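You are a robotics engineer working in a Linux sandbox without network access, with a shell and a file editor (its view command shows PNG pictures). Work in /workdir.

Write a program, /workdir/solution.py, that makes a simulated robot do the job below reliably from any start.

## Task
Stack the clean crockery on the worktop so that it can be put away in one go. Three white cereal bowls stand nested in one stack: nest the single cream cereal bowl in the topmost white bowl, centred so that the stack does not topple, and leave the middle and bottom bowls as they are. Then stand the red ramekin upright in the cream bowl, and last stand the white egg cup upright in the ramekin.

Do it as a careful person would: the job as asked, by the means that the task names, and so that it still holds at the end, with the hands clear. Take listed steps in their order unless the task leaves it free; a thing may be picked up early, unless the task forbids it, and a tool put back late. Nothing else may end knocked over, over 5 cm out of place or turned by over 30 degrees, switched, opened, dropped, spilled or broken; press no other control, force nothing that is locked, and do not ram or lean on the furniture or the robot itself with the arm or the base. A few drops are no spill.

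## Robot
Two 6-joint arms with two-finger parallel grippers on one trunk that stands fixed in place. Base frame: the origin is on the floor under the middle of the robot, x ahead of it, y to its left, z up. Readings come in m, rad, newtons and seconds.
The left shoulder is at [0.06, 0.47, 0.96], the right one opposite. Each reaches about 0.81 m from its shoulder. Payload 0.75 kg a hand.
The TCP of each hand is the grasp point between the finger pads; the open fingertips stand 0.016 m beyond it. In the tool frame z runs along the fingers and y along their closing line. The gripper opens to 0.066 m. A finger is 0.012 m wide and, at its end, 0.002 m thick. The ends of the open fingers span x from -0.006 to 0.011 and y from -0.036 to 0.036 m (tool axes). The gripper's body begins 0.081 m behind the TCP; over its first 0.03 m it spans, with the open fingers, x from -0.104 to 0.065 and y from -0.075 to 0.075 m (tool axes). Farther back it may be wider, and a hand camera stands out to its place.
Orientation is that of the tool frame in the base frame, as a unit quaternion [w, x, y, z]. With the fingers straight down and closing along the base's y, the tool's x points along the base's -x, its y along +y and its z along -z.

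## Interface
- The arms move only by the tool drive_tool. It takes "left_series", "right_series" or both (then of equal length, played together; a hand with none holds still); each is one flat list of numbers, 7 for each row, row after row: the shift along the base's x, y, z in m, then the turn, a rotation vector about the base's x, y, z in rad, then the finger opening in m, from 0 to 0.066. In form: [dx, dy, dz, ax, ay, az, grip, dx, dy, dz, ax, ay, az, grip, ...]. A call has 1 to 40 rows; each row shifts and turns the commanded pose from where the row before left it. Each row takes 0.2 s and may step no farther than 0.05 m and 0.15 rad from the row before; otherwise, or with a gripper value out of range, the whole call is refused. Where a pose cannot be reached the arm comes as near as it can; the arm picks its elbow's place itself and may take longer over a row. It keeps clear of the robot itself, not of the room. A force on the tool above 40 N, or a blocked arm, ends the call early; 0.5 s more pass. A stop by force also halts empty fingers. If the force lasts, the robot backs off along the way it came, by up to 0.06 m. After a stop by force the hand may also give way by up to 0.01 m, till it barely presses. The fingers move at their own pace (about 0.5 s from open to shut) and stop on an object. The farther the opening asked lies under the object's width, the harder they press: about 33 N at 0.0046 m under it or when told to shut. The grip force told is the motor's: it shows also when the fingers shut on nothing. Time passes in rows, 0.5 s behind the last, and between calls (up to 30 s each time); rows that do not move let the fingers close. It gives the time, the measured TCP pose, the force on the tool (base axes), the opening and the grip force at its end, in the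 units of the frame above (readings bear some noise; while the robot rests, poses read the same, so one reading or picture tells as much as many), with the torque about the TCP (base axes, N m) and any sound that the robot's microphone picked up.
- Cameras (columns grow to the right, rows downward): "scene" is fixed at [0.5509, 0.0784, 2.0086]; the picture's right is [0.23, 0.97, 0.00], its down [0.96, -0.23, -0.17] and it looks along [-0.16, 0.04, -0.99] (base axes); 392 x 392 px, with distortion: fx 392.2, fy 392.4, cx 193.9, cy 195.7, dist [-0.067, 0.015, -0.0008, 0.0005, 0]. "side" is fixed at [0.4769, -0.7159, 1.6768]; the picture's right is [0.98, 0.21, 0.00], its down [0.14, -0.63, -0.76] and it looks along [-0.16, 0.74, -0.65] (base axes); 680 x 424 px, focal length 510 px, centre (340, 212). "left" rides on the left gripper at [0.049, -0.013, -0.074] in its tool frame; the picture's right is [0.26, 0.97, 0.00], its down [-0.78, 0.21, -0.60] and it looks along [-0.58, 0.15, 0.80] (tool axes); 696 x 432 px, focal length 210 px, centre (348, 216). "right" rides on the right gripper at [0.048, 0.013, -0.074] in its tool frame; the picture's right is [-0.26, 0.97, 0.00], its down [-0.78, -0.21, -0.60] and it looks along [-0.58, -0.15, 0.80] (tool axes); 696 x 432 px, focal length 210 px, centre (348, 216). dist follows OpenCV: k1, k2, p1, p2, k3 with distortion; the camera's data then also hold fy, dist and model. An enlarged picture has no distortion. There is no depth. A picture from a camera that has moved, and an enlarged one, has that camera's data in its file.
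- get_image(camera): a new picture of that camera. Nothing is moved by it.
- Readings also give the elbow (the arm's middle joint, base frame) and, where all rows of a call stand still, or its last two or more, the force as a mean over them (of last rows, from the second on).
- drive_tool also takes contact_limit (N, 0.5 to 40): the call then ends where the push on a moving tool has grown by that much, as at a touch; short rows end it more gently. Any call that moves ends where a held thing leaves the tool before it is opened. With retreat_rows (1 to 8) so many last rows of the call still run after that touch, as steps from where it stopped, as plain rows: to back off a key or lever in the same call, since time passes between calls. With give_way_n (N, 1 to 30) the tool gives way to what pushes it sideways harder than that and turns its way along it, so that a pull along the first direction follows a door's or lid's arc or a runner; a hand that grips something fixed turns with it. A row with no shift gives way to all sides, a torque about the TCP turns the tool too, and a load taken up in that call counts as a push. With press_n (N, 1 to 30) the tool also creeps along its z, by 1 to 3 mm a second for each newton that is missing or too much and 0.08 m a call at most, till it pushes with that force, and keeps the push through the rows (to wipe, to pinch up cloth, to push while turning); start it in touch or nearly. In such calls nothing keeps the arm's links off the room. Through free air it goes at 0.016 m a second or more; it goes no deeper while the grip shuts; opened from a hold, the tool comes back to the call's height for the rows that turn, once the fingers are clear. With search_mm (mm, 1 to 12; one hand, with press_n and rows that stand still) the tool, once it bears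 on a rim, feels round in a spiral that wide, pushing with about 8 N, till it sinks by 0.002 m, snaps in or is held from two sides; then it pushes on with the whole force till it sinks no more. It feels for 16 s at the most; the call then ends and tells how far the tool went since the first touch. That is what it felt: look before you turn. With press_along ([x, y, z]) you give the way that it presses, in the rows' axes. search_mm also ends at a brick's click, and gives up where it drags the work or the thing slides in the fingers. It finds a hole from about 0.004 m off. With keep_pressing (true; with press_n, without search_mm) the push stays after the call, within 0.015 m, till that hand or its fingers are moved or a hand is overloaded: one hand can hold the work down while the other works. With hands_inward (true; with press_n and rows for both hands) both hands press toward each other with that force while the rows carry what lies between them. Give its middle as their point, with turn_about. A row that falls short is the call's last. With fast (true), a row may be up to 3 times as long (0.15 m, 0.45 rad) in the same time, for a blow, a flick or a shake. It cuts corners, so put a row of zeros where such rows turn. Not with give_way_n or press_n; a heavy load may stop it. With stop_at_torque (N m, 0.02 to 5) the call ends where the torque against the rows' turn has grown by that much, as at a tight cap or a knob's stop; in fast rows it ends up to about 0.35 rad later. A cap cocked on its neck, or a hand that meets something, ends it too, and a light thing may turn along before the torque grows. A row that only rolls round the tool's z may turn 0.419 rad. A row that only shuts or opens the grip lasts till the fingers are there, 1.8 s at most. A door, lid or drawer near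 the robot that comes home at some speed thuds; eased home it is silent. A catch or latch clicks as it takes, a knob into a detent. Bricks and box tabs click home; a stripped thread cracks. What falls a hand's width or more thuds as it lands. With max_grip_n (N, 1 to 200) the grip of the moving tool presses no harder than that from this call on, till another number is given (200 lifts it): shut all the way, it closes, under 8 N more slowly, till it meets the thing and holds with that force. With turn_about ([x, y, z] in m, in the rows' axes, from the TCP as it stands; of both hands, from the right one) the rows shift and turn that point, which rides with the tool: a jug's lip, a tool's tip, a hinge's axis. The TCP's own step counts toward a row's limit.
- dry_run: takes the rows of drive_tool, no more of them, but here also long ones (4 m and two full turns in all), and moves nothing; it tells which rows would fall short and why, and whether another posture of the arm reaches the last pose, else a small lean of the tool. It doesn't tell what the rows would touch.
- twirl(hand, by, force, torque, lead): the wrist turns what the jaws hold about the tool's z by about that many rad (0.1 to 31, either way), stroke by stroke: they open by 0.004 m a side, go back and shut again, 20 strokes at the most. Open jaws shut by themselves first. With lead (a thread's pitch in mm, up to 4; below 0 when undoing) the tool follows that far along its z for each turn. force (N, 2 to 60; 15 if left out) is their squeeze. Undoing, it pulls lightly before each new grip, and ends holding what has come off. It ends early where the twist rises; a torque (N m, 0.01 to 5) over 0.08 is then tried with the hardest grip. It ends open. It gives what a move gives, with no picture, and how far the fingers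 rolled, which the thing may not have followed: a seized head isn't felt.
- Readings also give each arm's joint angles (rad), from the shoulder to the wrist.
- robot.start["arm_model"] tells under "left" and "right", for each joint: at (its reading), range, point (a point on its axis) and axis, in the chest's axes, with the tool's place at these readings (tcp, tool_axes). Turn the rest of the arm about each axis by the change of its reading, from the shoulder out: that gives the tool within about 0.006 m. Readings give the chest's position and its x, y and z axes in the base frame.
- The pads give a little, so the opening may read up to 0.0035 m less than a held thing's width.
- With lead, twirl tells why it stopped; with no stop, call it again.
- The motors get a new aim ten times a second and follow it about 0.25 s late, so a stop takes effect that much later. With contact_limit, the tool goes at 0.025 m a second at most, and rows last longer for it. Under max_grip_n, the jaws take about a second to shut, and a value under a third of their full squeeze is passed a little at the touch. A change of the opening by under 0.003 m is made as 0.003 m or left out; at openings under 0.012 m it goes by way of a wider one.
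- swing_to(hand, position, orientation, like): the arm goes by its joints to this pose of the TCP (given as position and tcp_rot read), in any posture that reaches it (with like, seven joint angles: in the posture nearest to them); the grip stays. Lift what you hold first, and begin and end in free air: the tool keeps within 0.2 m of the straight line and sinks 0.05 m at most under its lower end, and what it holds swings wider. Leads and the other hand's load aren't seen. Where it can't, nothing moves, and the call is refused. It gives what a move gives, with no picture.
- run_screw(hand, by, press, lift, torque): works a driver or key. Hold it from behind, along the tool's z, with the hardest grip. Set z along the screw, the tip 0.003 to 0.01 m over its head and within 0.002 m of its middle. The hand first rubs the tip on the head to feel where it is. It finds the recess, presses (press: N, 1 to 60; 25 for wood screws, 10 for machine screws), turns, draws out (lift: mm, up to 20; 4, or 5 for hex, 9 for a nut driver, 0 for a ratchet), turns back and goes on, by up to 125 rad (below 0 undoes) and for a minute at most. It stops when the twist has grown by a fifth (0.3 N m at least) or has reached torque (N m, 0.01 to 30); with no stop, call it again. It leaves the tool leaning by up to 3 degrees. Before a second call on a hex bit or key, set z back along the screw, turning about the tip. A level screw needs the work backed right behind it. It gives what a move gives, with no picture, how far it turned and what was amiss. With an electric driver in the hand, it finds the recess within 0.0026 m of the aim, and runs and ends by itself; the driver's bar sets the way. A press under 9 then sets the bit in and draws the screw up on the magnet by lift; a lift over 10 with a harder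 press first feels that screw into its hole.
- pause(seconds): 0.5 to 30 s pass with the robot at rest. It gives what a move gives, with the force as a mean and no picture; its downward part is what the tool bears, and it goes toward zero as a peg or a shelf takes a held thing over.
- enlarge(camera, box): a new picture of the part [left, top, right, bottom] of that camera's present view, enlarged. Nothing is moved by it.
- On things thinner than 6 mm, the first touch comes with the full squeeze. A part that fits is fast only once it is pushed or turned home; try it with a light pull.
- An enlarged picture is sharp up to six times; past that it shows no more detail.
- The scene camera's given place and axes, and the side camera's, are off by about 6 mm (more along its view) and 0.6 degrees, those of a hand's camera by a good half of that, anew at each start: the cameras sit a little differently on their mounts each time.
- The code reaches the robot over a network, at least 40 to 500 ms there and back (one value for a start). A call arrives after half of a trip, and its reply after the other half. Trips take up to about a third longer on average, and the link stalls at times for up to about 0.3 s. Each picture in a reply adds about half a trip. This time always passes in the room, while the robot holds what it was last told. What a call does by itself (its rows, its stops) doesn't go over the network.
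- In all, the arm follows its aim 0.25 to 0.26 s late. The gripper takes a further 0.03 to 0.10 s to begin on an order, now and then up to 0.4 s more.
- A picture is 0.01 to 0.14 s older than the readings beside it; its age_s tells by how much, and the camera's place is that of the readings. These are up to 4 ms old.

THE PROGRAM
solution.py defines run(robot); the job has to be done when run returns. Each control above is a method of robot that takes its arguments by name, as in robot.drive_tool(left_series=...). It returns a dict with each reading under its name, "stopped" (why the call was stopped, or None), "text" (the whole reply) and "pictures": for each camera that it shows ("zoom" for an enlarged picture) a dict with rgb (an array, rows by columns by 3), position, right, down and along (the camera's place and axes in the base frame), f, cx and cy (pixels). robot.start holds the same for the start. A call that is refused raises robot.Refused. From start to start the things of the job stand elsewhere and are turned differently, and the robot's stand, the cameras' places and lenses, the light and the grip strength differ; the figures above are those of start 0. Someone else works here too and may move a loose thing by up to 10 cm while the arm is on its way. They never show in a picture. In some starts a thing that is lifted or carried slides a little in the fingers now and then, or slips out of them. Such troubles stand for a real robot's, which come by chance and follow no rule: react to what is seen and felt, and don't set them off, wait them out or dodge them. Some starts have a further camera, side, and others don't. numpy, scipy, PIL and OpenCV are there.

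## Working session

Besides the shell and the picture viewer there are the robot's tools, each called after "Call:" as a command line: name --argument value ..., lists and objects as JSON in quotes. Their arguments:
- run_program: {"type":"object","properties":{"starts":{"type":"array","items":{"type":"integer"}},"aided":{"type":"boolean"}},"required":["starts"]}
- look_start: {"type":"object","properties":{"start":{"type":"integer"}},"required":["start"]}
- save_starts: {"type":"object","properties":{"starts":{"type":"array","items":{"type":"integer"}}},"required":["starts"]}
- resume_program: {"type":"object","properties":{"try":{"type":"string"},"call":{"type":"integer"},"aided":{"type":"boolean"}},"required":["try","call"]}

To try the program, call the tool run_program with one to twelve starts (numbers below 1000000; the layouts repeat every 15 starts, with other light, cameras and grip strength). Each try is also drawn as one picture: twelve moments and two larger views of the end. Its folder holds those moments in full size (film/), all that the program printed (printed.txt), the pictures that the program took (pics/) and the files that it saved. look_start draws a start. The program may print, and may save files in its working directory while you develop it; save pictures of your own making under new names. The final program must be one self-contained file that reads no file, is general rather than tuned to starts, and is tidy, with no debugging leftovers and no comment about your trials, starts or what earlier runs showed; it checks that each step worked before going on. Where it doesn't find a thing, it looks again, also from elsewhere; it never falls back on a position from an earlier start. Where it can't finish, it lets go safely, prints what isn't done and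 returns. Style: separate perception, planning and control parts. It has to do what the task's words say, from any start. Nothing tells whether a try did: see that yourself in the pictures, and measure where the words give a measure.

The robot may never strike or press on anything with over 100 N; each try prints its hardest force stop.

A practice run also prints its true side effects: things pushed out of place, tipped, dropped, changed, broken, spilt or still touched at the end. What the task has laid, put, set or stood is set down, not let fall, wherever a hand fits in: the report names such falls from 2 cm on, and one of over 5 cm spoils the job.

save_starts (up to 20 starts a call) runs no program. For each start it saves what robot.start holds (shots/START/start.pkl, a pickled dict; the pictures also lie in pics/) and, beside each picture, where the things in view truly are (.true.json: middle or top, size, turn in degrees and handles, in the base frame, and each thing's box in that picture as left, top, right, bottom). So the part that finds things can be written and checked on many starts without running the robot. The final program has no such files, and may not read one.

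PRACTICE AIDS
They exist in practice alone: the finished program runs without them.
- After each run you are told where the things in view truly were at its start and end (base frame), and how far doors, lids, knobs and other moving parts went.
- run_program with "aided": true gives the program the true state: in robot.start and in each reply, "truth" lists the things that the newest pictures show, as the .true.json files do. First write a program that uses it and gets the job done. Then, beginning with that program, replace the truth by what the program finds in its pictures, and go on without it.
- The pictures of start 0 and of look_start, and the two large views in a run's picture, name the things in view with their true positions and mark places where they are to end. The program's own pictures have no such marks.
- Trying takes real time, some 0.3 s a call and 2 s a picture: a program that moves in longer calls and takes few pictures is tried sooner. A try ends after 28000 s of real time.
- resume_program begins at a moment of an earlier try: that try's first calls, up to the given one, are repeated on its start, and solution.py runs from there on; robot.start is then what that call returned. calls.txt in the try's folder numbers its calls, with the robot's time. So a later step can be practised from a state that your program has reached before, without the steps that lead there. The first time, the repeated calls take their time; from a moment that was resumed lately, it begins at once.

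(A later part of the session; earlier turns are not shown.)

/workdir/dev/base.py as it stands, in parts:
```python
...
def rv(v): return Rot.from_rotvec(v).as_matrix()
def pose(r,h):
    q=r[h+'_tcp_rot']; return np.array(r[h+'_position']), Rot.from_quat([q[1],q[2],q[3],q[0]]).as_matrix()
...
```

Call:
run_program --starts '[5]' --aided true

```text
start 5: the program ran to its end; ended at 114 s after 81 calls; force stops 0; side effects: none; picture: runs/003_start5/film.png
truly, at the start (base frame, m): cereal bowl middle [0.472, 0.166, 0.944], turned 4.0 degrees; cereal bowl top [0.423, -0.03, 0.967], turned -90.0 degrees; ramekin middle [0.349, -0.268, 0.933], turned 63.0 degrees; bowl top [0.472, 0.166, 0.918], turned 4.0 degrees; egg cup middle [0.606, -0.161, 0.941], turned 97.0 degrees; ramekin top [0.349, -0.268, 0.918], turned 63.0 degrees; right hotplate lid middle [0.567, 0.625, 0.904], turned to -0.0 degrees (shut 0.0, open 88.0)
truly, at the end (base frame, m): cereal bowl middle [0.472, 0.166, 0.944], turned 4.0 degrees; cereal bowl top [0.423, -0.03, 0.967], turned -90.0 degrees; ramekin middle [0.349, -0.268, 0.933], turned 63.0 degrees; bowl top [0.472, 0.166, 0.918], turned 4.0 degrees; egg cup middle [0.595, -0.082, 0.941], turned 103.0 degrees; ramekin top [0.349, -0.268, 0.918], turned 63.0 degrees; cereal bowl middle [0.423, -0.03, 0.993], turned -90.0 degrees; cereal bowl middle [0.423, -0.03, 0.969], turned -90.0 degrees; cereal bowl middle [0.423, -0.03, 0.944], turned -90.0 degrees; white china owl middle [0.686, 0.203, 0.978], turned -110.0 degrees; gold pear ornament middle [0.728, 0.093, 0.986], turned -90.0 degrees; right unit top drawer middle [0.503, -0.046, 0.753], slid to 0.0 (shut 0.0, open 0.42); gold egg ornament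 middle [0.772, -0.047, 0.982], turned -90.0 degrees; marble salt pot lid middle [0.759, 0.235, 1.003], turned -90.0 degrees
truly, parts that move: right hotplate lid turns from 0 (shut) to 88 (open) degrees: -0 at the start, -0 to -0 on the way, -0 at the end; salt mill head turns from 0 (shut) to 360 (open) degrees: 0 at the start, 0 to 0 on the way, 0 at the end; right unit top drawer slides from 0 (shut) to 420 (open) mm: 0 at the start, 0 to 0 on the way, 0 at the end
.9] deg [-0.9  0.3  0.2] None F [-15.6, -10.2, -11.7] gap 0.066 0.1
right go [ 0.316 -0.291  1.03 ] err mm [ 1.4  1.2 -3.7] deg [-0.7  0.7 -0.2] None F [10.6, 9.2, 6.1] gap 0.066 0.0
right go [ 0.316 -0.291  1.03 ] err mm [ 0.5  0.2 -3.4] deg [-0.6  0.7 -0.1] None F [9.7, 7.4, 5.5] gap 0.066 0.1
right go [ 0.316 -0.291  1.03 ] err mm [-3.2  0.  -0.6] deg [-1.2 -0.2  0.2] None F [-9.4, -5.4, -8.8] gap 0.066 0.0
right go [ 0.316 -0.291  1.03 ] err mm [-2.9 -0.5 -0.7] deg [0.1 1.  0.6] None F [-8.8, -3.5, -5.6] gap 0.066 0.1
right go [ 0.606 -0.161  1.04 ] err mm [-23.3  -7.5 -14.7] deg [-2.4 -0.1  6.8] None F [-3.2, -1.1, 0.4] gap 0.066 0.0
right go [ 0.606 -0.161  1.04 ] err mm [-24.1  -8.7 -34.8] deg [-5.4  0.6  5.4] None F [2.7, 3.3, -5.1] gap 0.066 0.1
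right go [ 0.606 -0.161  1.04 ] err mm [-23.3  -8.   -6.6] deg [-3.8 -1.   6.6] None F [-29.2, -14.6, -11.9] gap 0.066 0.0
right go [ 0.606 -0.161  1.04 ] err mm [-22.2  -9.   -7.2] deg [-2.1  0.1  6.7] None F [-28.6, -15.3, -12.3] gap 0.066 0.1
right go [ 0.372 -0.092  1.129] err mm [-17.7  -4.7 -16.3] deg [-2.3 -0.9  6.8] None F [14.0, 17.8, 9.5] gap 0.066 0.0
right go [ 0.372 -0.092  1.129] err mm [-18.7  -5.8 -15.2] deg [-4.2 -2.8  5.2] None F [12.0, 13.8, 7.8] gap 0.066 0.0
right go [ 0.372 -0.092  1.129] err mm [-23.1  -9.6  -3.8] deg [-3.1 -2.4  6.5] None F [-10.9, -14.4, -12.4] gap 0.066 0.1
right go [ 0.372 -0.092  1.129] err mm [-22.7  -9.   -4.2] deg [-1.8 -0.9  7. ] None F [-10.0, -13.9, -12.2] gap 0.066 0.1
right go [ 0.3  -0.35  1.18] err mm [-17.2  -6.3  -2.9] deg [-2.  -1.5  7. ] None F [10.8, 6.5, 8.4] gap 0.066 0.1
left go [0.416 0.208 1.03 ] err mm [-2.9  4.1 -1. ] deg [0.2 0.5 0.3] None F [-12.7, 9.6, -5.8] gap 0.0657 0.1
left go [0.416 0.208 1.03 ] err mm [  1.1  -0.2 -11. ] deg [1. 1. 0.] None F [13.6, -8.5, 2.4] gap 0.0657 0.0
left go [0.416 0.208 1.03 ] err mm [-2.9  3.  -3.2] deg [0.2 1.4 0.2] None F [-7.6, 6.0, -2.1] gap 0.0657 0.1
left go [0.416 0.208 1.03 ] err mm [-2.5  1.5 -3.9] deg [0.9 0.3 0.1] None F [-1.5, 1.2, 0.4] gap 0.0657 0.1
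left go [0.376 0.035 1.129] err mm [-1.   0.7 -3.9] deg [0.2 0.5 0.5] None F [-16.5, 25.0, -16.9] gap 0.0657 0.1
left go [0.376 0.035 1.129] err mm [  2.8  -3.8 -18.7] deg [1.6 1.2 0.3] None F [14.9, -17.8, 8.4] gap 0.0657 0.1
left go [0.376 0.035 1.129] err mm [ 0.3  1.2 -2.8] deg [0.4 1.1 0. ] None F [-6.4, 9.7, -4.8] gap 0.0657 0.0
left go [0.376 0.035 1.129] err mm [-0.6  0.6 -3.7] deg [1.2 0.3 0.4] None F [-10.9, 15.6, -12.0] gap 0.0657 0.1
```

```bash
cd /workdir; cat > dev/mont.py <<'E'
import sys,cv2,numpy as np
def mont(ims,n,out,scale=1.0):
    H=max(i.shape[0] for i in ims);W=max(i.shape[1] for i in ims)
    ims=[cv2.copyMakeBorder(i,0,H-i.shape[0],0,W-i.shape[1],0) for i in ims]
    while len(ims)%n: ims.append(ims[0]*0)
    m=np.vstack([np.hstack(ims[k:k+n]) for k in range(0,len(ims),n)])
    if scale!=1: m=cv2.resize(m,None,fx=scale,fy=scale,interpolation=cv2.INTER_AREA)
    cv2.imwrite(out,m)
if __name__=='__main__':
    ims=[]
    for f in sys.argv[3:]:
        i=cv2.imread(f); cv2.putText(i,f.split('/')[-1][:-4],(5,20),0,0.6,(0,255,255),2); ims.append(i)
    mont(ims,int(sys.argv[1]),'/workdir/pics/v.png',float(sys.argv[2]))
E
ls runs/003_start5/pics/*.png | xargs -n1 basename | tr '\n' ' '; python3 dev/mont.py 2 1 $(ls runs/003_start5/pics/*zoom.png | head -4)
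```

```text
000_left.png 000_right.png 000_scene.png 000_side.png 001_zoom.png 002_zoom.png 003_zoom.png 004_zoom.png 008_right.png 012_left.png 015_right.png 019_left.png 022_right.png 025_left.png 029_right.png 032_left.png 037_zoom.png 040_zoom.png 042_zoom.png 044_zoom.png 048_right.png 050_right.png 053_right.png 056_right.png 058_right.png 061_right.png 063_right.png 066_right.png 068_right.png 070_right.png 073_right.png 076_right.png 080_left.png 082_left.png 085_left.png 088_left.png 090_left.png 093_left.png 095_left.png 098_left.png 
```

View /workdir/pics/v.png

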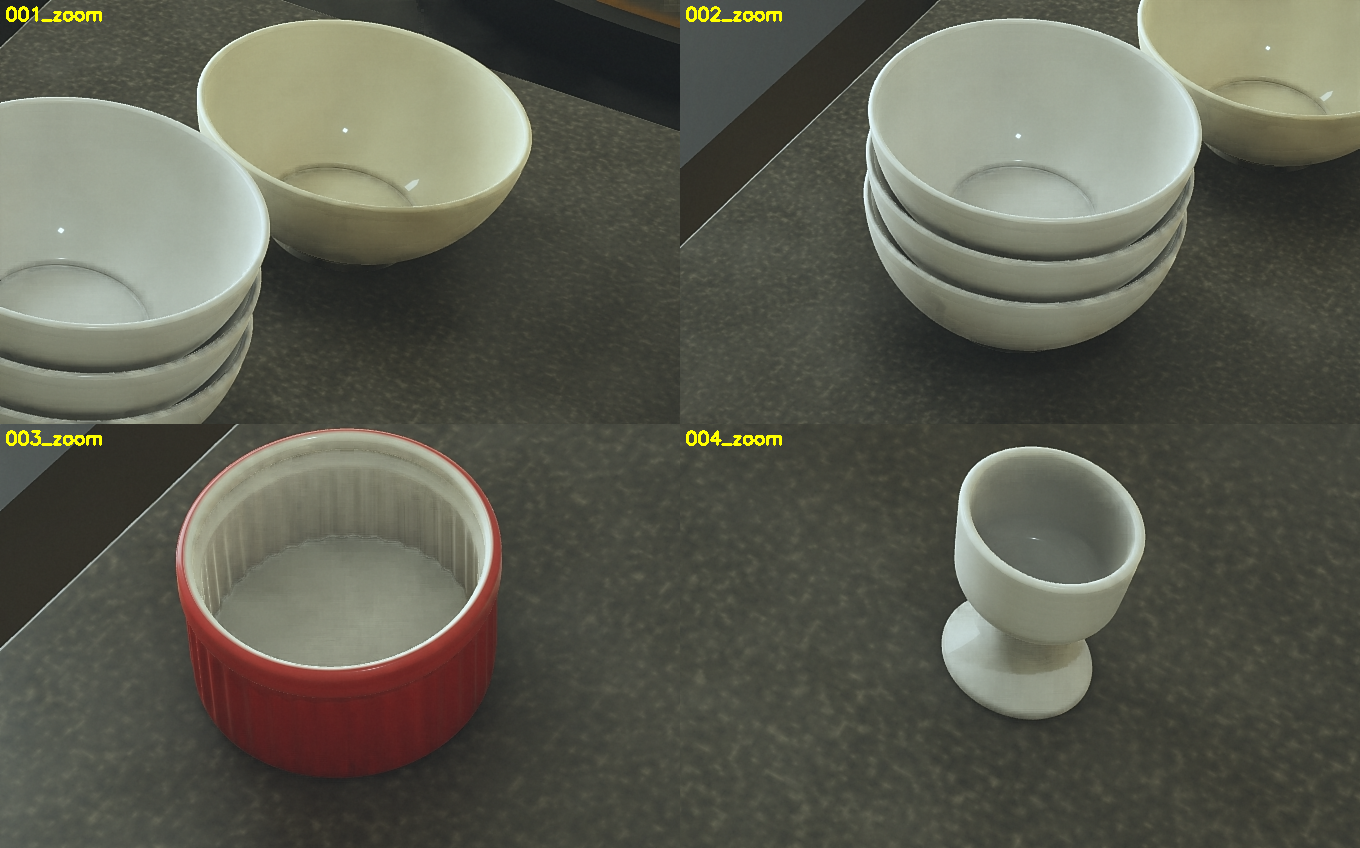

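```bash
cd /workdir; P=runs/003_start5/pics; python3 dev/mont.py 2 1 $P/037_zoom.png $P/040_zoom.png $P/042_zoom.png $P/044_zoom.png; cp pics/v.png pics/v1.png; python3 dev/mont.py 4 0.65 $(ls $P/0[4-9]*{right,left}.png | sort)
```

```text
(no output)
```

View /workdir/pics/v1.png

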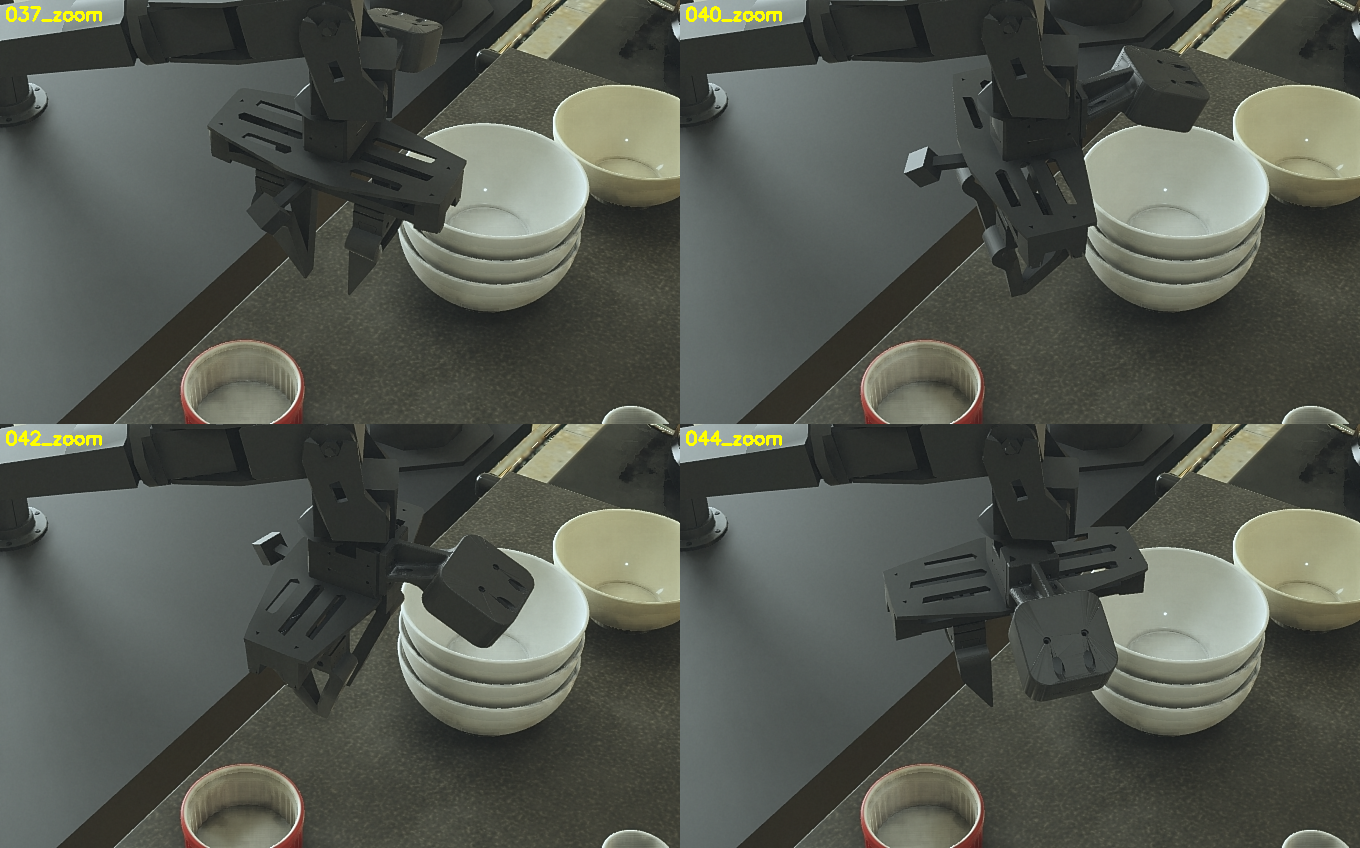

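View /workdir/pics/v.png

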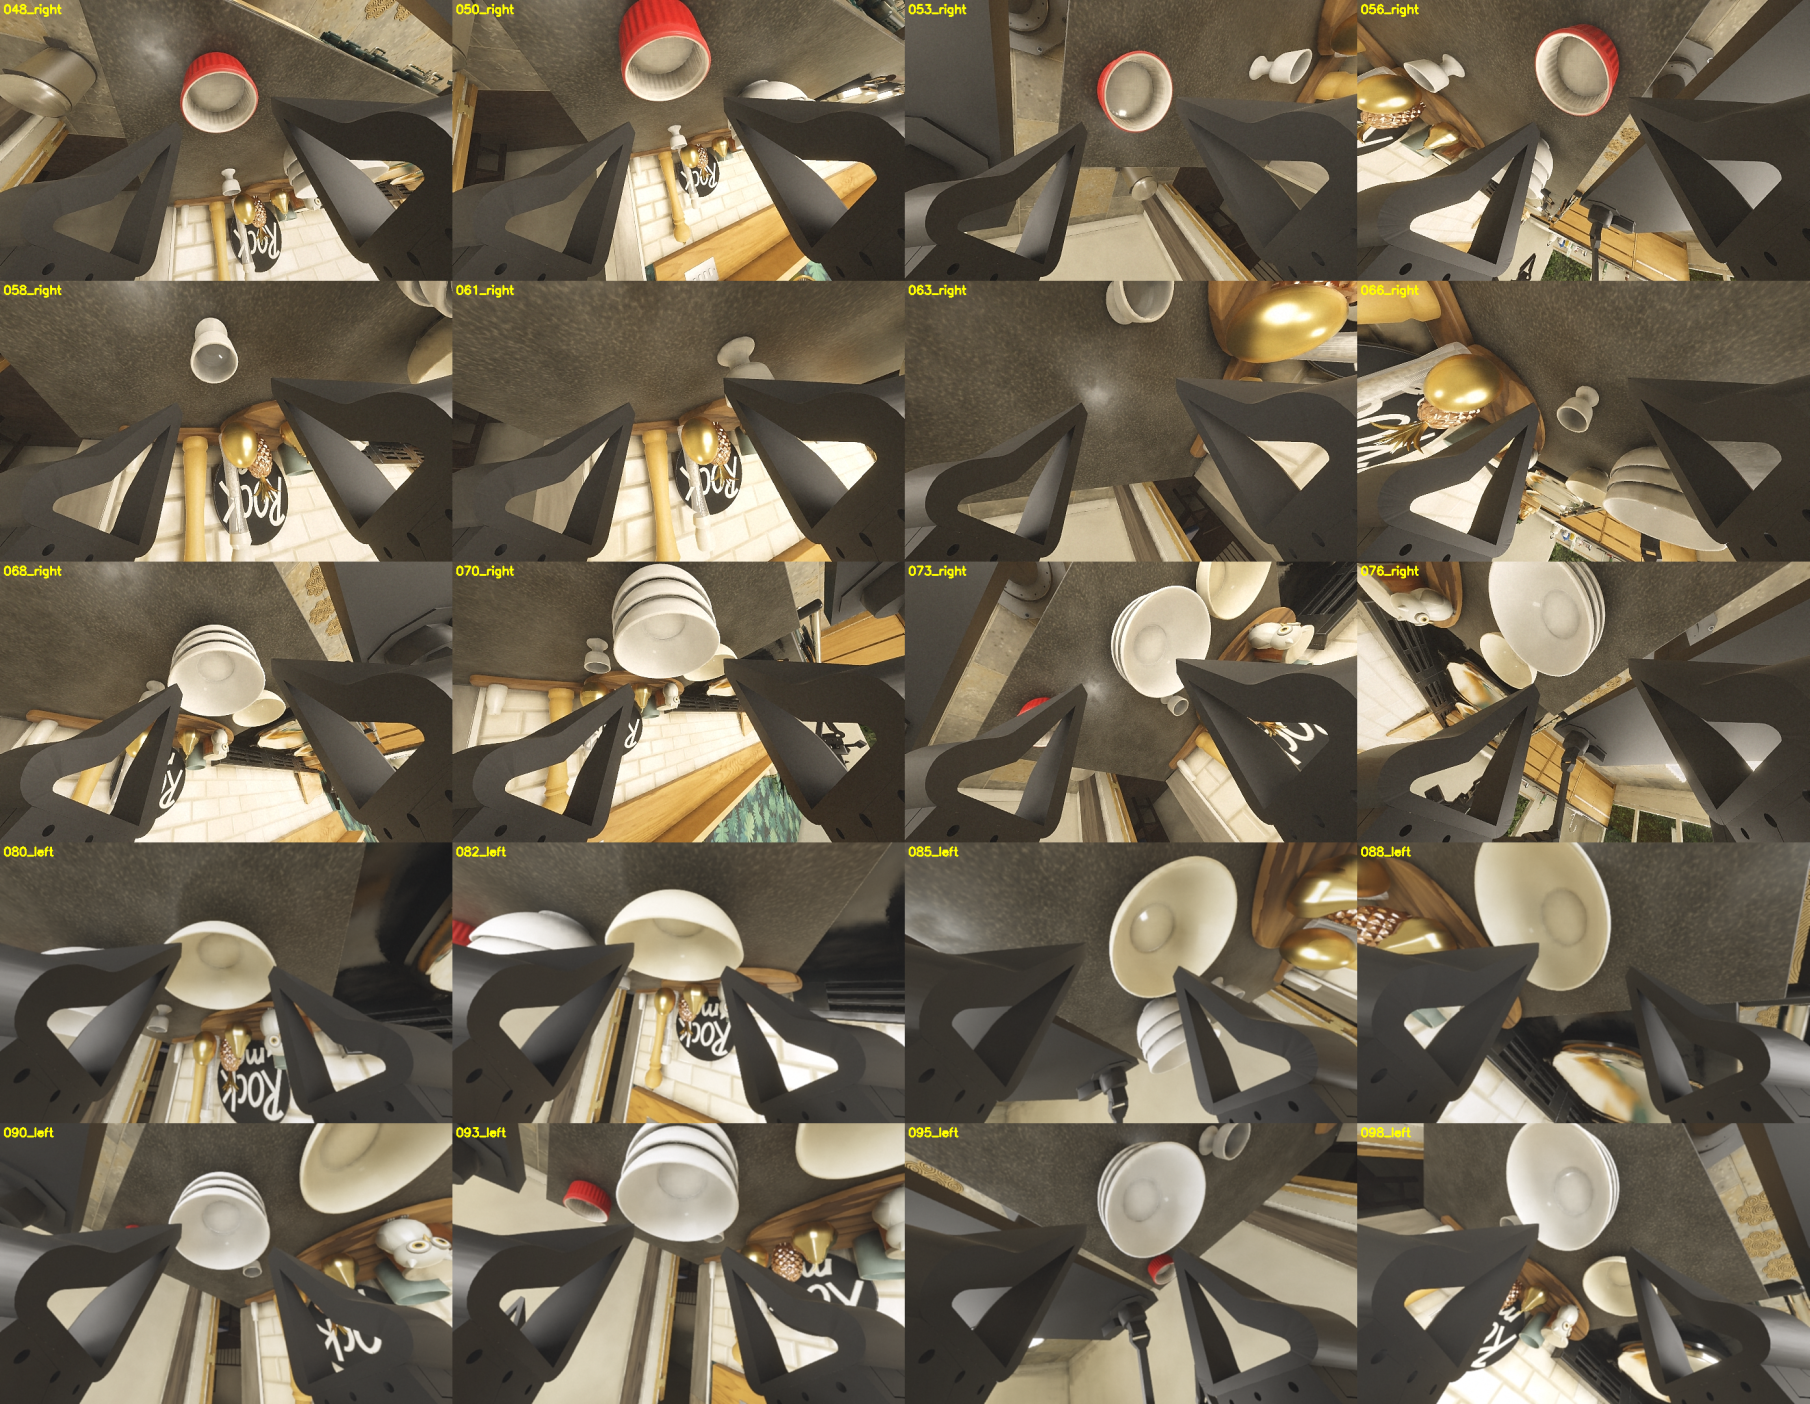

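Call:
save_starts --starts '[20,21,22,23,24,25,26,27,28,29,30,31,32,33,34,35,36,37,38,39]'

```text
shots/20: start.pkl, pics/000_scene.true.json, pics/000_right.true.json, pics/000_left.true.json, pics/000_side.true.json
shots/21: start.pkl, pics/000_scene.true.json, pics/000_right.true.json, pics/000_left.true.json, pics/000_side.true.json
shots/22: start.pkl, pics/000_scene.true.json, pics/000_right.true.json, pics/000_left.true.json, pics/000_side.true.json
shots/23: start.pkl, pics/000_scene.true.json, pics/000_right.true.json, pics/000_left.true.json, pics/000_side.true.json
shots/24: start.pkl, pics/000_scene.true.json, pics/000_right.true.json, pics/000_left.true.json, pics/000_side.true.json
shots/25: start.pkl, pics/000_scene.true.json, pics/000_right.true.json, pics/000_left.true.json, pics/000_side.true.json
shots/26: start.pkl, pics/000_scene.true.json, pics/000_right.true.json, pics/000_left.true.json, pics/000_side.true.json
shots/27: start.pkl, pics/000_scene.true.json, pics/000_right.true.json, pics/000_left.true.json, pics/000_side.true.json
shots/28: start.pkl, pics/000_scene.true.json, pics/000_right.true.json, pics/000_left.true.json, pics/000_side.true.json
shots/29: start.pkl, pics/000_scene.true.json, pics/000_right.true.json, pics/000_left.true.json, pics/000_side.true.json
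shots/30: start.pkl, pics/000_scene.true.json, pics/000_right.true.json, pics/000_left.true.json, pics/000_side.true.json
shots/31: start.pkl, pics/000_scene.true.json, pics/000_right.true.json, pics/000_left.true.json, pics/000_side.true.json
shots/32: start.pkl, pics/000_scene.true.json, pics/000_right.true.json, pics/000_left.true.json, pics/000_side.true.json
shots/33: start.pkl, pics/000_scene.true.json, pics/000_right.true.json, pics/000_left.true.json, pics/000_side.true.json
shots/34: start.pkl, pics/000_scene.true.json, pics/000_right.true.json, pics/000_left.true.json, pics/000_side.true.json
shots/35: start.pkl, pics/000_scene.true.json, pics/000_right.true.json, pics/000_left.true.json, pics/000_side.true.json
shots/36: start.pkl, pics/000_scene.true.json, pics/000_right.true.json, pics/000_left.true.json, pics/000_side.true.json
shots/37: start.pkl, pics/000_scene.true.json, pics/000_right.true.json, pics/000_left.true.json, pics/000_side.true.json
shots/38: start.pkl, pics/000_scene.true.json, pics/000_right.true.json, pics/000_left.true.json, pics/000_side.true.json
shots/39: start.pkl, pics/000_scene.true.json, pics/000_right.true.json, pics/000_left.true.json, pics/000_side.true.json
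```

```bash
cd /workdir; cat > /tmp/a.py <<'E'
import pickle,numpy as np,sys
sys.path.insert(0,'dev')
from base import *
np.set_printoptions(precision=3,suppress=True,linewidth=200)
for i in range(40):
    s=pickle.load(open(f'shots/{i}/start.pkl','rb'))
    o=f'{i} '
    for h in('left','right'):
        p,R=pose(s,h); c=s['pictures'][h]
        o+=f"{R.T@(c['position']-p)} {R.T@c['along']} f{c['f']:.0f} {c['rgb'].shape[:2]} {'dist' in c} | "
    c=s['pictures'].get('side')
    o+= f"side {c['position']} {c['f']:.0f} {'dist' in c}" if c else 'NOSIDE'
    if i<8 or not c or i>32: print(o)
E
python3 /tmp/a.py
```

```text
0 [ 0.049 -0.013 -0.074] [-0.578  0.152  0.802] f210 (432, 696) False | [ 0.048  0.013 -0.074] [-0.576 -0.153  0.803] f210 (432, 696) False | side [ 0.477 -0.716  1.677] 510 False
1 [ 0.049 -0.013 -0.074] [-0.576  0.152  0.803] f210 (432, 696) False | [ 0.048  0.013 -0.074] [-0.577 -0.151  0.803] f210 (432, 696) False | side [ 0.87  -0.58   1.587] 516 False
2 [ 0.049 -0.013 -0.074] [-0.576  0.152  0.803] f210 (432, 696) False | [ 0.048  0.012 -0.074] [-0.576 -0.154  0.803] f210 (432, 696) False | side [ 0.41  -0.507  1.844] 392 False
3 [ 0.048 -0.013 -0.074] [-0.577  0.153  0.803] f210 (432, 696) False | [ 0.048  0.013 -0.074] [-0.577 -0.152  0.803] f210 (432, 696) False | side [ 0.442 -0.555  1.81 ] 455 False
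4 [ 0.049 -0.013 -0.074] [-0.578  0.152  0.802] f210 (432, 696) False | [ 0.049  0.014 -0.074] [-0.577 -0.153  0.802] f210 (432, 696) False | side [0.79  0.661 2.099] 582 False
5 [ 0.049 -0.013 -0.074] [-0.577  0.151  0.803] f210 (432, 696) False | [ 0.049  0.013 -0.074] [-0.577 -0.154  0.802] f210 (432, 696) False | side [ 0.712 -0.701  1.595] 543 False
6 [ 0.049 -0.013 -0.074] [-0.576  0.155  0.803] f210 (432, 696) False | [ 0.048  0.012 -0.074] [-0.577 -0.151  0.802] f210 (432, 696) False | side [ 0.716 -0.518  1.805] 464 False
7 [ 0.049 -0.013 -0.074] [-0.576  0.153  0.803] f210 (432, 696) False | [ 0.049  0.013 -0.074] [-0.575 -0.151  0.804] f210 (432, 696) False | side [0.552 0.591 1.786] 478 False
33 [ 0.048 -0.013 -0.074] [-0.577  0.151  0.803] f210 (432, 696) False | [ 0.049  0.013 -0.074] [-0.577 -0.153  0.802] f210 (432, 696) False | side [ 0.885 -0.713  2.031] 551 False
34 [ 0.049 -0.013 -0.074] [-0.576  0.153  0.803] f210 (432, 696) False | [ 0.048  0.013 -0.074] [-0.576 -0.152  0.803] f210 (432, 696) False | side [0.338 0.635 1.8  ] 582 False
35 [ 0.049 -0.013 -0.074] [-0.577  0.152  0.802] f210 (432, 696) False | [ 0.049  0.013 -0.074] [-0.58  -0.154  0.8  ] f210 (432, 696) False | side [ 0.797 -0.619  1.637] 514 False
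36 [ 0.049 -0.013 -0.074] [-0.579  0.154  0.801] f210 (432, 696) False | [ 0.049  0.013 -0.074] [-0.579 -0.151  0.801] f210 (432, 696) False | side [ 0.679 -0.823  2.042] 582 False
37 [ 0.049 -0.013 -0.074] [-0.577  0.153  0.802] f210 (432, 696) False | [ 0.048  0.013 -0.074] [-0.577 -0.152  0.803] f210 (432, 696) False | side [ 0.159 -0.613  1.775] 499 False
38 [ 0.048 -0.013 -0.074] [-0.576  0.153  0.803] f210 (432, 696) False | [ 0.048  0.013 -0.074] [-0.578 -0.152  0.802] f210 (432, 696) False | side [0.502 0.611 1.781] 477 False
39 [ 0.049 -0.013 -0.074] [-0.577  0.153  0.802] f210 (432, 696) False | [ 0.049  0.012 -0.074] [-0.578 -0.152  0.802] f210 (432, 696) False | side [ 0.833 -0.64   1.595] 458 False
```

```bash
cd /workdir; python3 - <<'E'
import cv2,numpy as np,pickle
# median over starts shows the typical finger place; single starts show the spread
ims=[]
for i in (3,7,12,22):
    s=pickle.load(open(f'shots/{i}/start.pkl','rb'))
    im=s['pictures']['right']['rgb'][:,:,::-1].astype(float)
    ims.append(np.clip(255*(im/160)**0.7,0,255).astype(np.uint8))
for n in ('015','029'):
    im=cv2.imread(f'runs/003_start5/pics/{n}_right.png').astype(float)
    ims.append(np.clip(255*(im/160)**0.7,0,255).astype(np.uint8))
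import sys; sys.path.insert(0,'dev')
from mont import mont
mont(ims,2,'pics/v.png')
E
```

```text
(no output)
```

View /workdir/pics/v.png

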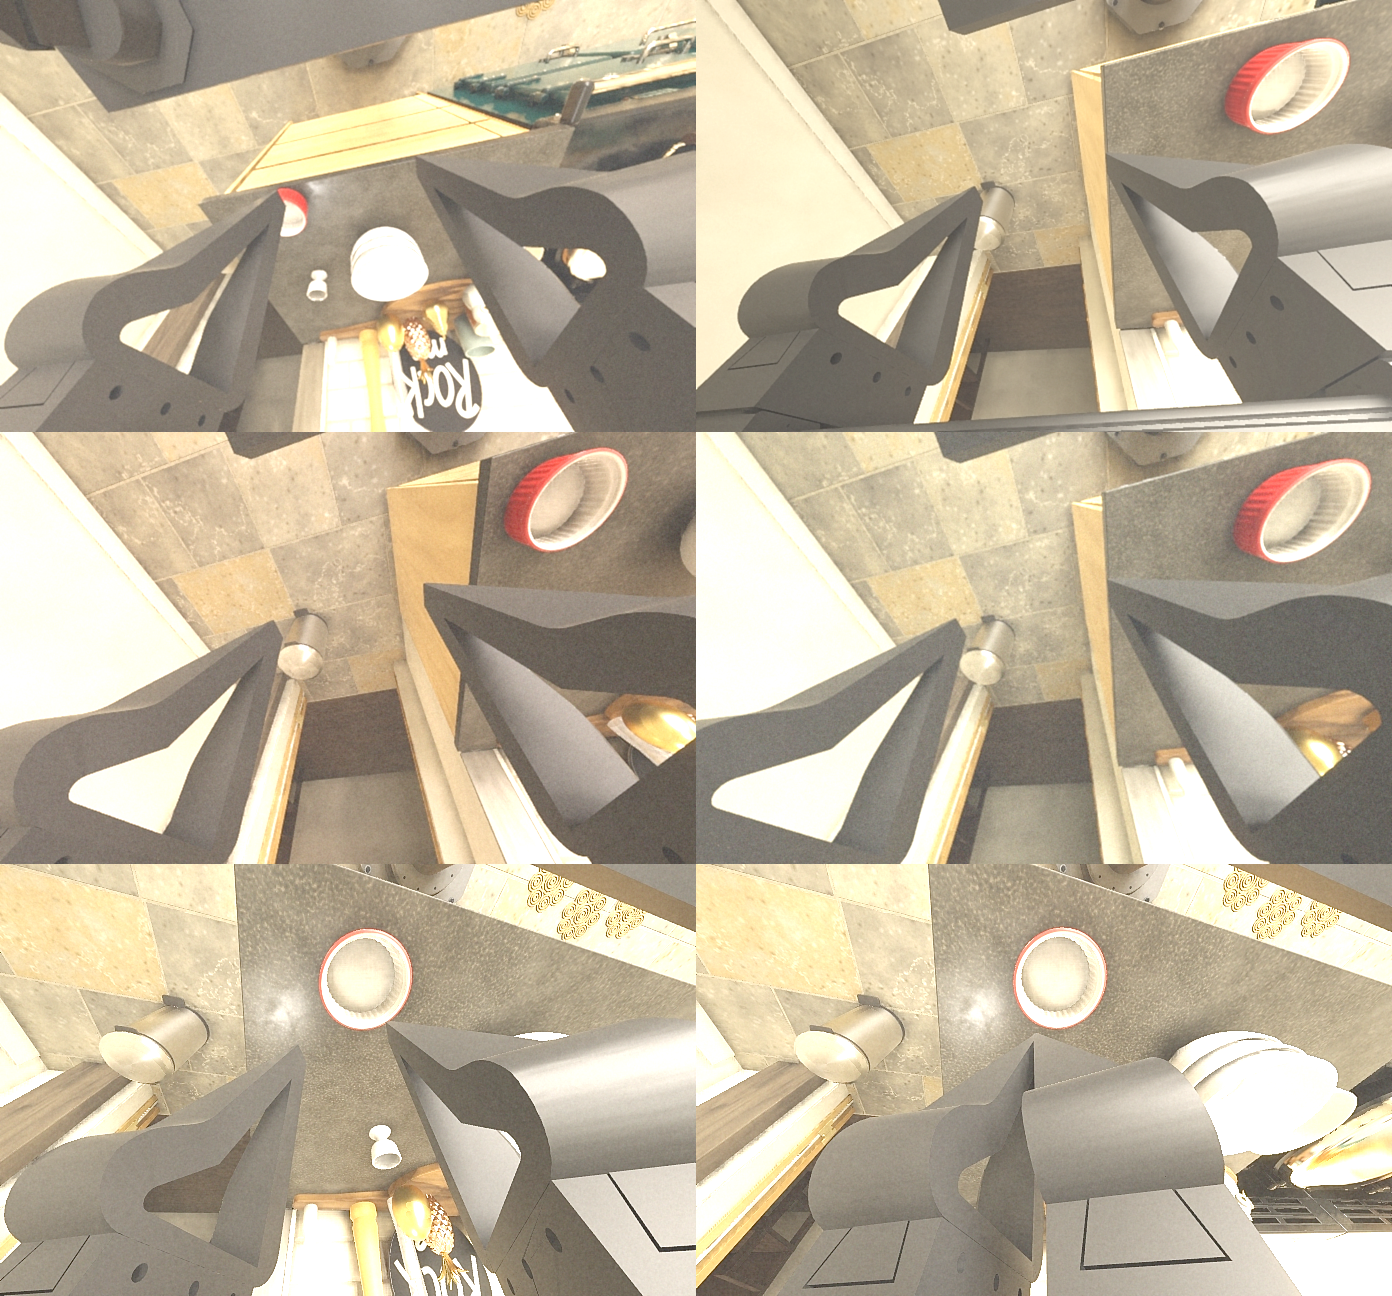

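```bash
cd /workdir; cat > dev/grid.py <<'E'
import sys,cv2,numpy as np
def grid(im,box,s,gain=150,step=20):
    l,t,r,b=box
    im=np.clip(255*(im.astype(float)/gain)**0.8,0,255).astype(np.uint8)
    M=np.array([[s,0,-l*s],[0,s,-t*s]],float)
    c=cv2.warpAffine(im,M,(int((r-l)*s),int((b-t)*s)),flags=cv2.INTER_CUBIC)
    for x in range(-(-l//step)*step,r,step):
        for y in range(-(-t//step)*step,b,step): cv2.circle(c,(int((x-l)*s),int((y-t)*s)),1,(255,0,0),-1)
        cv2.putText(c,str(x),(int((x-l)*s)-10,12),0,0.35,(255,0,0),1)
    for y in range(-(-t//step)*step,b,step): cv2.putText(c,str(y),(0,int((y-t)*s)+4),0,0.35,(255,0,0),1)
    return c
E
python3 - <<'E'
import sys; sys.path.insert(0,'/workdir/dev')
from grid import *
a=grid(cv2.imread('/workdir/runs/002_start0/pics/027_right.png'),(0,150,696,432),2.5,130)
b=grid(cv2.imread('/workdir/runs/002_start0/pics/032_right.png'),(0,150,696,432),2.5,130)
cv2.imwrite('/workdir/pics/v.png',np.vstack([a,b]))
E
```

```text
(no output)
```

View /workdir/pics/v.png

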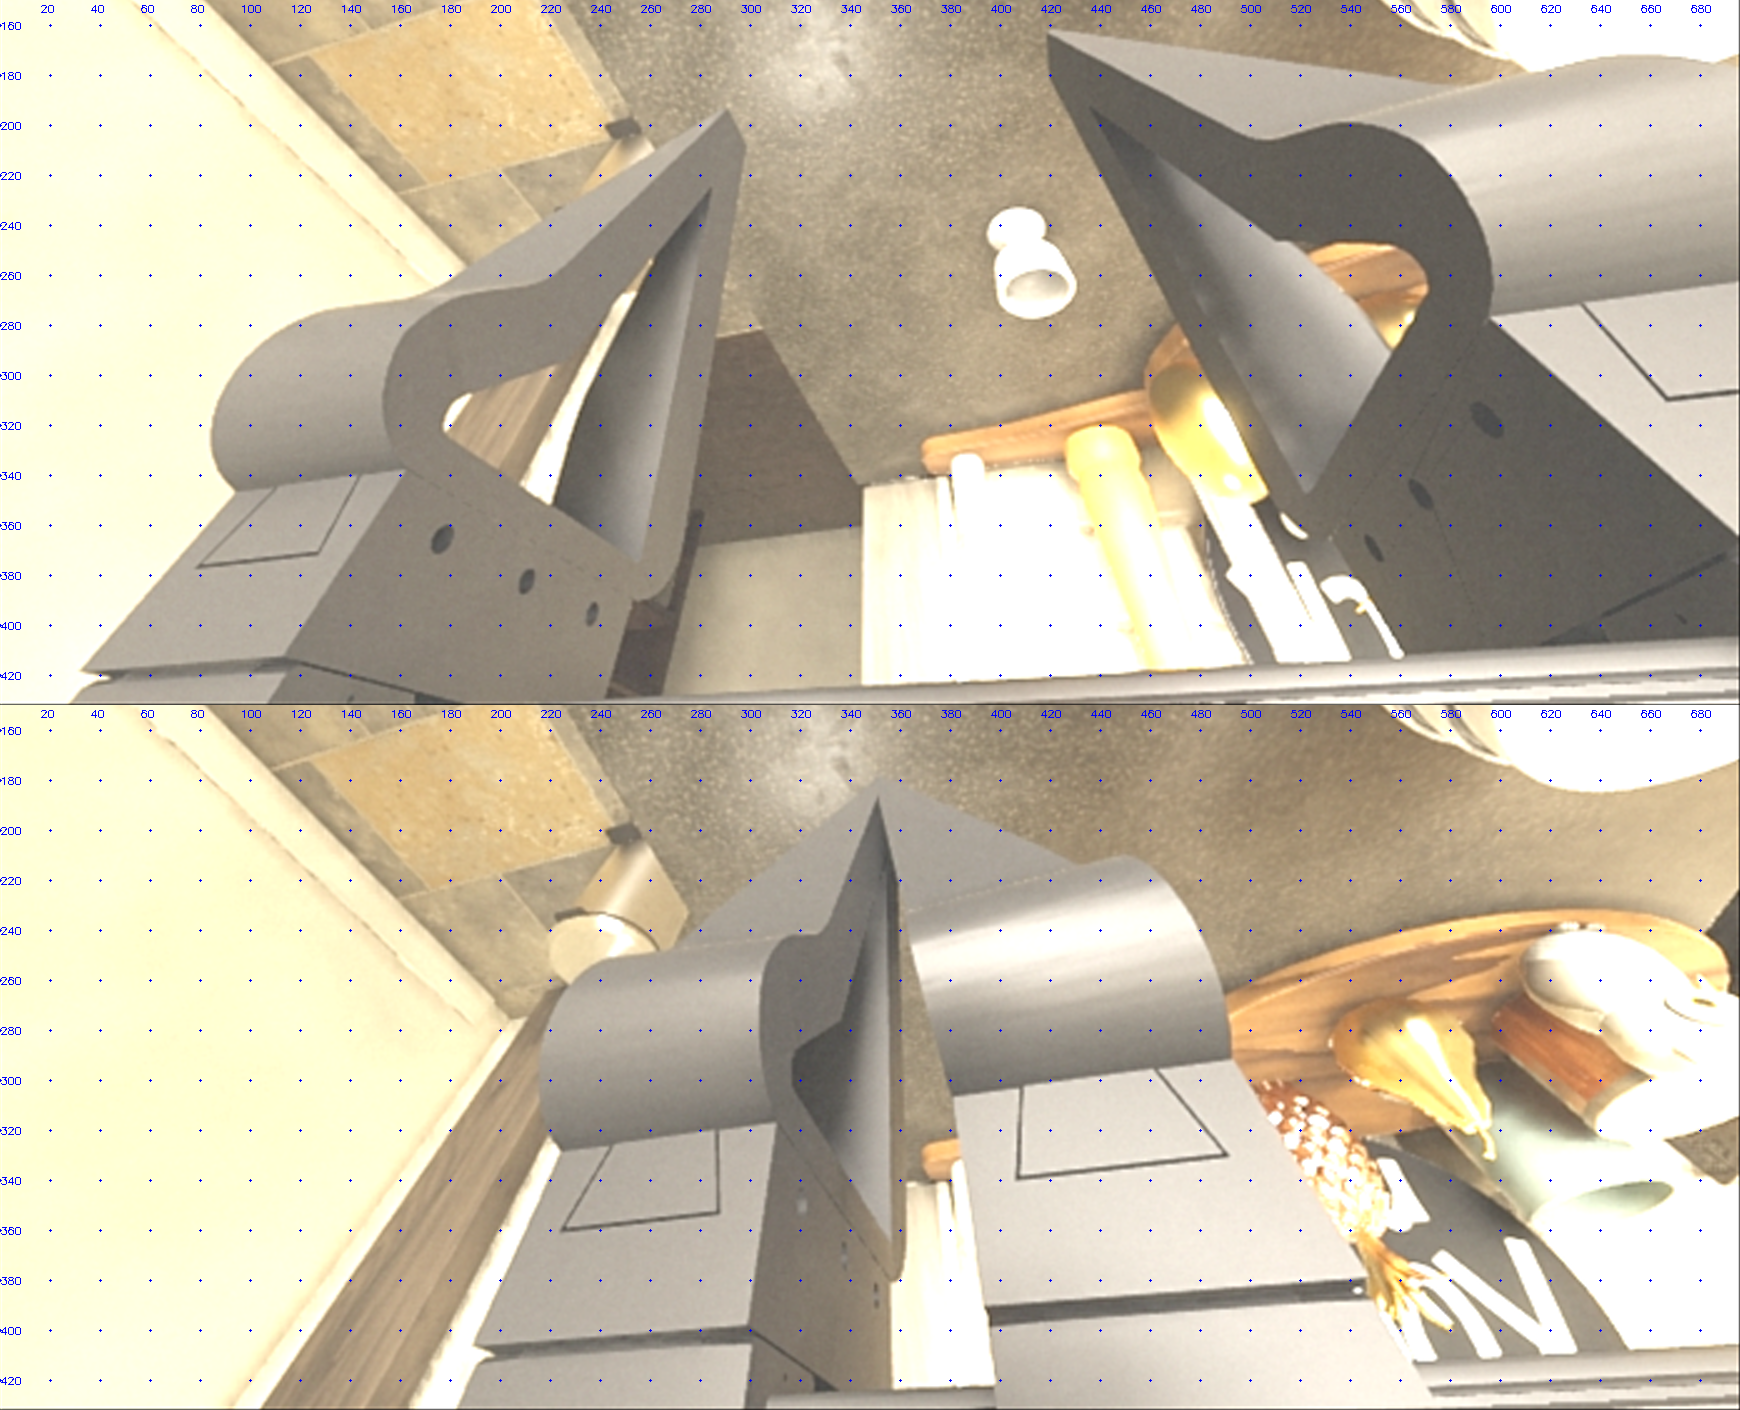

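```bash
cd /workdir; cat > /tmp/ba.py <<'E'
import numpy as np,pickle,sys
sys.path.insert(0,'dev')
from base import *
from scipy.optimize import least_squares
np.set_printoptions(precision=1,suppress=True,linewidth=200)
s=pickle.load(open('shots/0/start.pkl','rb')); p,R=pose(s,'right'); c=s['pictures']['right']
C=R.T@(c['position']-p); A=R.T@np.stack([c['right'],c['down'],c['along']],1)
N=None
obs={ # Aopen, Aclosed, Bopen, Bclosed
'tip_top':[(728,110),(878,795),(1048,30),(880,793)],
'tip_bot':[(745,148),N,(1049,75),N],
'kink_in':[(550,282),(828,932),(1268,140),(907,912)],
'kink_out':[(425,297),(678,948),(1460,86),(1080,864)],
'bend_in':[(402,468),(776,1122),(1490,316),(950,1094)],
'bend_out':[(236,490),(560,1150),N,(1232,1058)],
'base_in':[(287,657),(750,1326),(1738,540),(987,1305)],
'base_out':[(82,668),(475,1347),N,(1367,1276)],
'r1':[(198,567),(563,1230),N,(1227,1155)],
'r2':[(319,552),(719,1212),(1667,399),(1019,1179)],
'r3':[(362,474),(718,1130),(1582,305),(1023,1087)],
'r4':[(275,486),(612,1145),N,(1156,1070)],
'hole_tip':[(711,187),N,(1090,106),N],
'hole_bot':[(640,560),(891,1245),(1307,492),N],
's1':[(442,539),(802,1205),(1487,419),N],'s2':[(527,581),(843,1250),(1421,494),N],'s3':[(592,613),(876,1293),(1373,547),N]}
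names=list(obs)
def px(P,x):
    d=(P-C-x[:3])@(rv(x[3:6])@A); return np.array([348,216])+210.1*d[:2]/d[2]
def res(x):
    o=[]
    for i,n in enumerate(names):
        P=x[6+3*i:9+3*i]
        for (sg,g,y0),u in zip([(-1,.033,0),(-1,0,705),(1,.033,0),(1,0,705)],obs[n]):
            if u: o+=list(px(np.array([P[0],sg*(P[1]+g),P[2]]),x)-np.array([u[0]/2.5,150+(u[1]-y0)/2.5]))
    o+=list(x[3:6]/0.006)+[(x[8]-0.016)*1e4,(x[9]+0.006)*1e4]
    return np.array(o)
x0=np.r_[np.zeros(6),np.tile([0.01,0.003,-0.02],len(names))]
r=least_squares(res,x0,x_scale=0.01,loss='soft_l1'); x=r.x
print('cam',x[:3]*1e3,np.degrees(x[3:6]),'rms',np.sqrt(np.mean(res(x)**2)))
for i,n in enumerate(names): print(n,x[6+3*i:9+3*i]*1e3)
# back-project inner-face points onto the fitted inner plane
Q=np.array([x[6+3*names.index(n):9+3*names.index(n)] for n in('tip_top','tip_bot','kink_in','bend_in','hole_tip','hole_bot')])
co=np.linalg.lstsq(np.c_[Q[:,[0,2]],np.ones(len(Q))],Q[:,1],rcond=None)[0]; print('plane y=',co*[1e3,1e3,1e3])
def bp(u,sg,off=0):
    d=(rv(x[3:6])@A)@np.array([(u[0]/2.5-348)/210.1,(150+u[1]/2.5-216)/210.1,1]); o=C+x[:3]
    n=np.array([-co[0],sg,-co[1]]); t=(co[2]+.033+off-n@o)/(n@d); P=o+t*d; return np.array([P[0],sg*P[1]-.033,P[2]])*1e3
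print('B bulge',[list(bp(u,1).round(1).tolist()) for u in[(1300,131),(1350,123),(1400,135),(1440,168),(1472,215),(1490,265),(1492,300)]])
print('A bulge',[list(bp(u,-1).round(1).tolist()) for u in[(500,287),(450,301),(410,330),(388,370),(384,410),(392,448)]])
print('A lower edge',[list(bp(u,-1).round(1).tolist()) for u in[(730,235),(710,355),(690,480),(675,565),(660,592),(635,600),(610,690)]])
print('B lower edge',[list(bp(u,1).round(1).tolist()) for u in[(1100,172),(1180,322),(1260,470),(1300,528),(1335,540),(1400,650)]])
print('A hole',[list(bp(u,-1).round(1).tolist()) for u in[(650,257),(580,360),(480,392),(450,410),(443,430),(550,503)]])
print('B hole',[list(bp(u,1).round(1).tolist()) for u in[(1160,165),(1275,240),(1370,243),(1415,260),(1428,300),(1390,355)]])
E
python3 /tmp/ba.py
```

```text
cam [-0.6 -2.9 -4.2] [ 0.   0.  -0.3] rms 1.028735980820594
tip_top [ 0.6 -0.2 16. ]
tip_bot [-6.  -1.9 12.4]
kink_in [ 12.    4.5 -37.7]
kink_out [ 12.3  22.  -36. ]
bend_in [ 12.4   6.4 -57.8]
bend_out [ 12.   25.  -57.5]
base_in [ 11.5   6.8 -69.2]
base_out [ 11.6  25.1 -69.2]
r1 [ 11.9  21.8 -63.3]
r2 [ 11.9   9.9 -63.3]
r3 [ 11.9  11.5 -57.6]
r4 [ 12.1  20.2 -57.7]
hole_tip [-3.7  0.5 -3.3]
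hole_bot [-23.4   6.1 -54. ]
s1 [  5.1   6.7 -60.5]
s2 [ -6.6   6.8 -60.3]
s3 [-18.    6.5 -60.4]
plane y= [   8.3 -104.9    0.4]
B bulge [[15.7, 4.9, -41.6], [18.9, 5.3, -45.4], [20.1, 5.7, -48.9], [19.4, 6.0, -51.8], [17.7, 6.3, -54.4], [15.4, 6.4, -56.3], [13.3, 6.5, -57.3]]
A bulge [[15.9, 4.9, -41.8], [19.0, 5.4, -45.8], [19.9, 5.8, -49.7], [19.0, 6.1, -52.9], [17.0, 6.3, -55.2], [14.3, 6.5, -57.0]]
A lower edge [[-14.1, 0.9, -5.4], [-21.5, 3.0, -26.1], [-27.7, 4.7, -42.9], [-30.9, 5.6, -52.4], [-29.5, 6.0, -55.7], [-24.8, 6.2, -57.7], [-26.1, 7.0, -65.4]]
B lower edge [[-15.3, 1.0, -6.6], [-24.0, 3.5, -31.4], [-29.9, 5.3, -48.9], [-29.7, 5.9, -55.1], [-24.1, 6.3, -58.0], [-26.4, 7.1, -65.8]]
A hole [[0.4, 2.9, -23.9], [2.0, 4.8, -41.4], [10.6, 5.8, -50.2], [12.0, 6.0, -52.7], [11.4, 6.2, -54.2], [-4.4, 6.1, -54.3]]
B hole [[-1.4, 2.8, -23.2], [3.5, 4.9, -42.2], [10.8, 5.7, -49.9], [12.1, 6.1, -52.9], [10.0, 6.2, -54.6], [2.9, 6.1, -54.3]]
```

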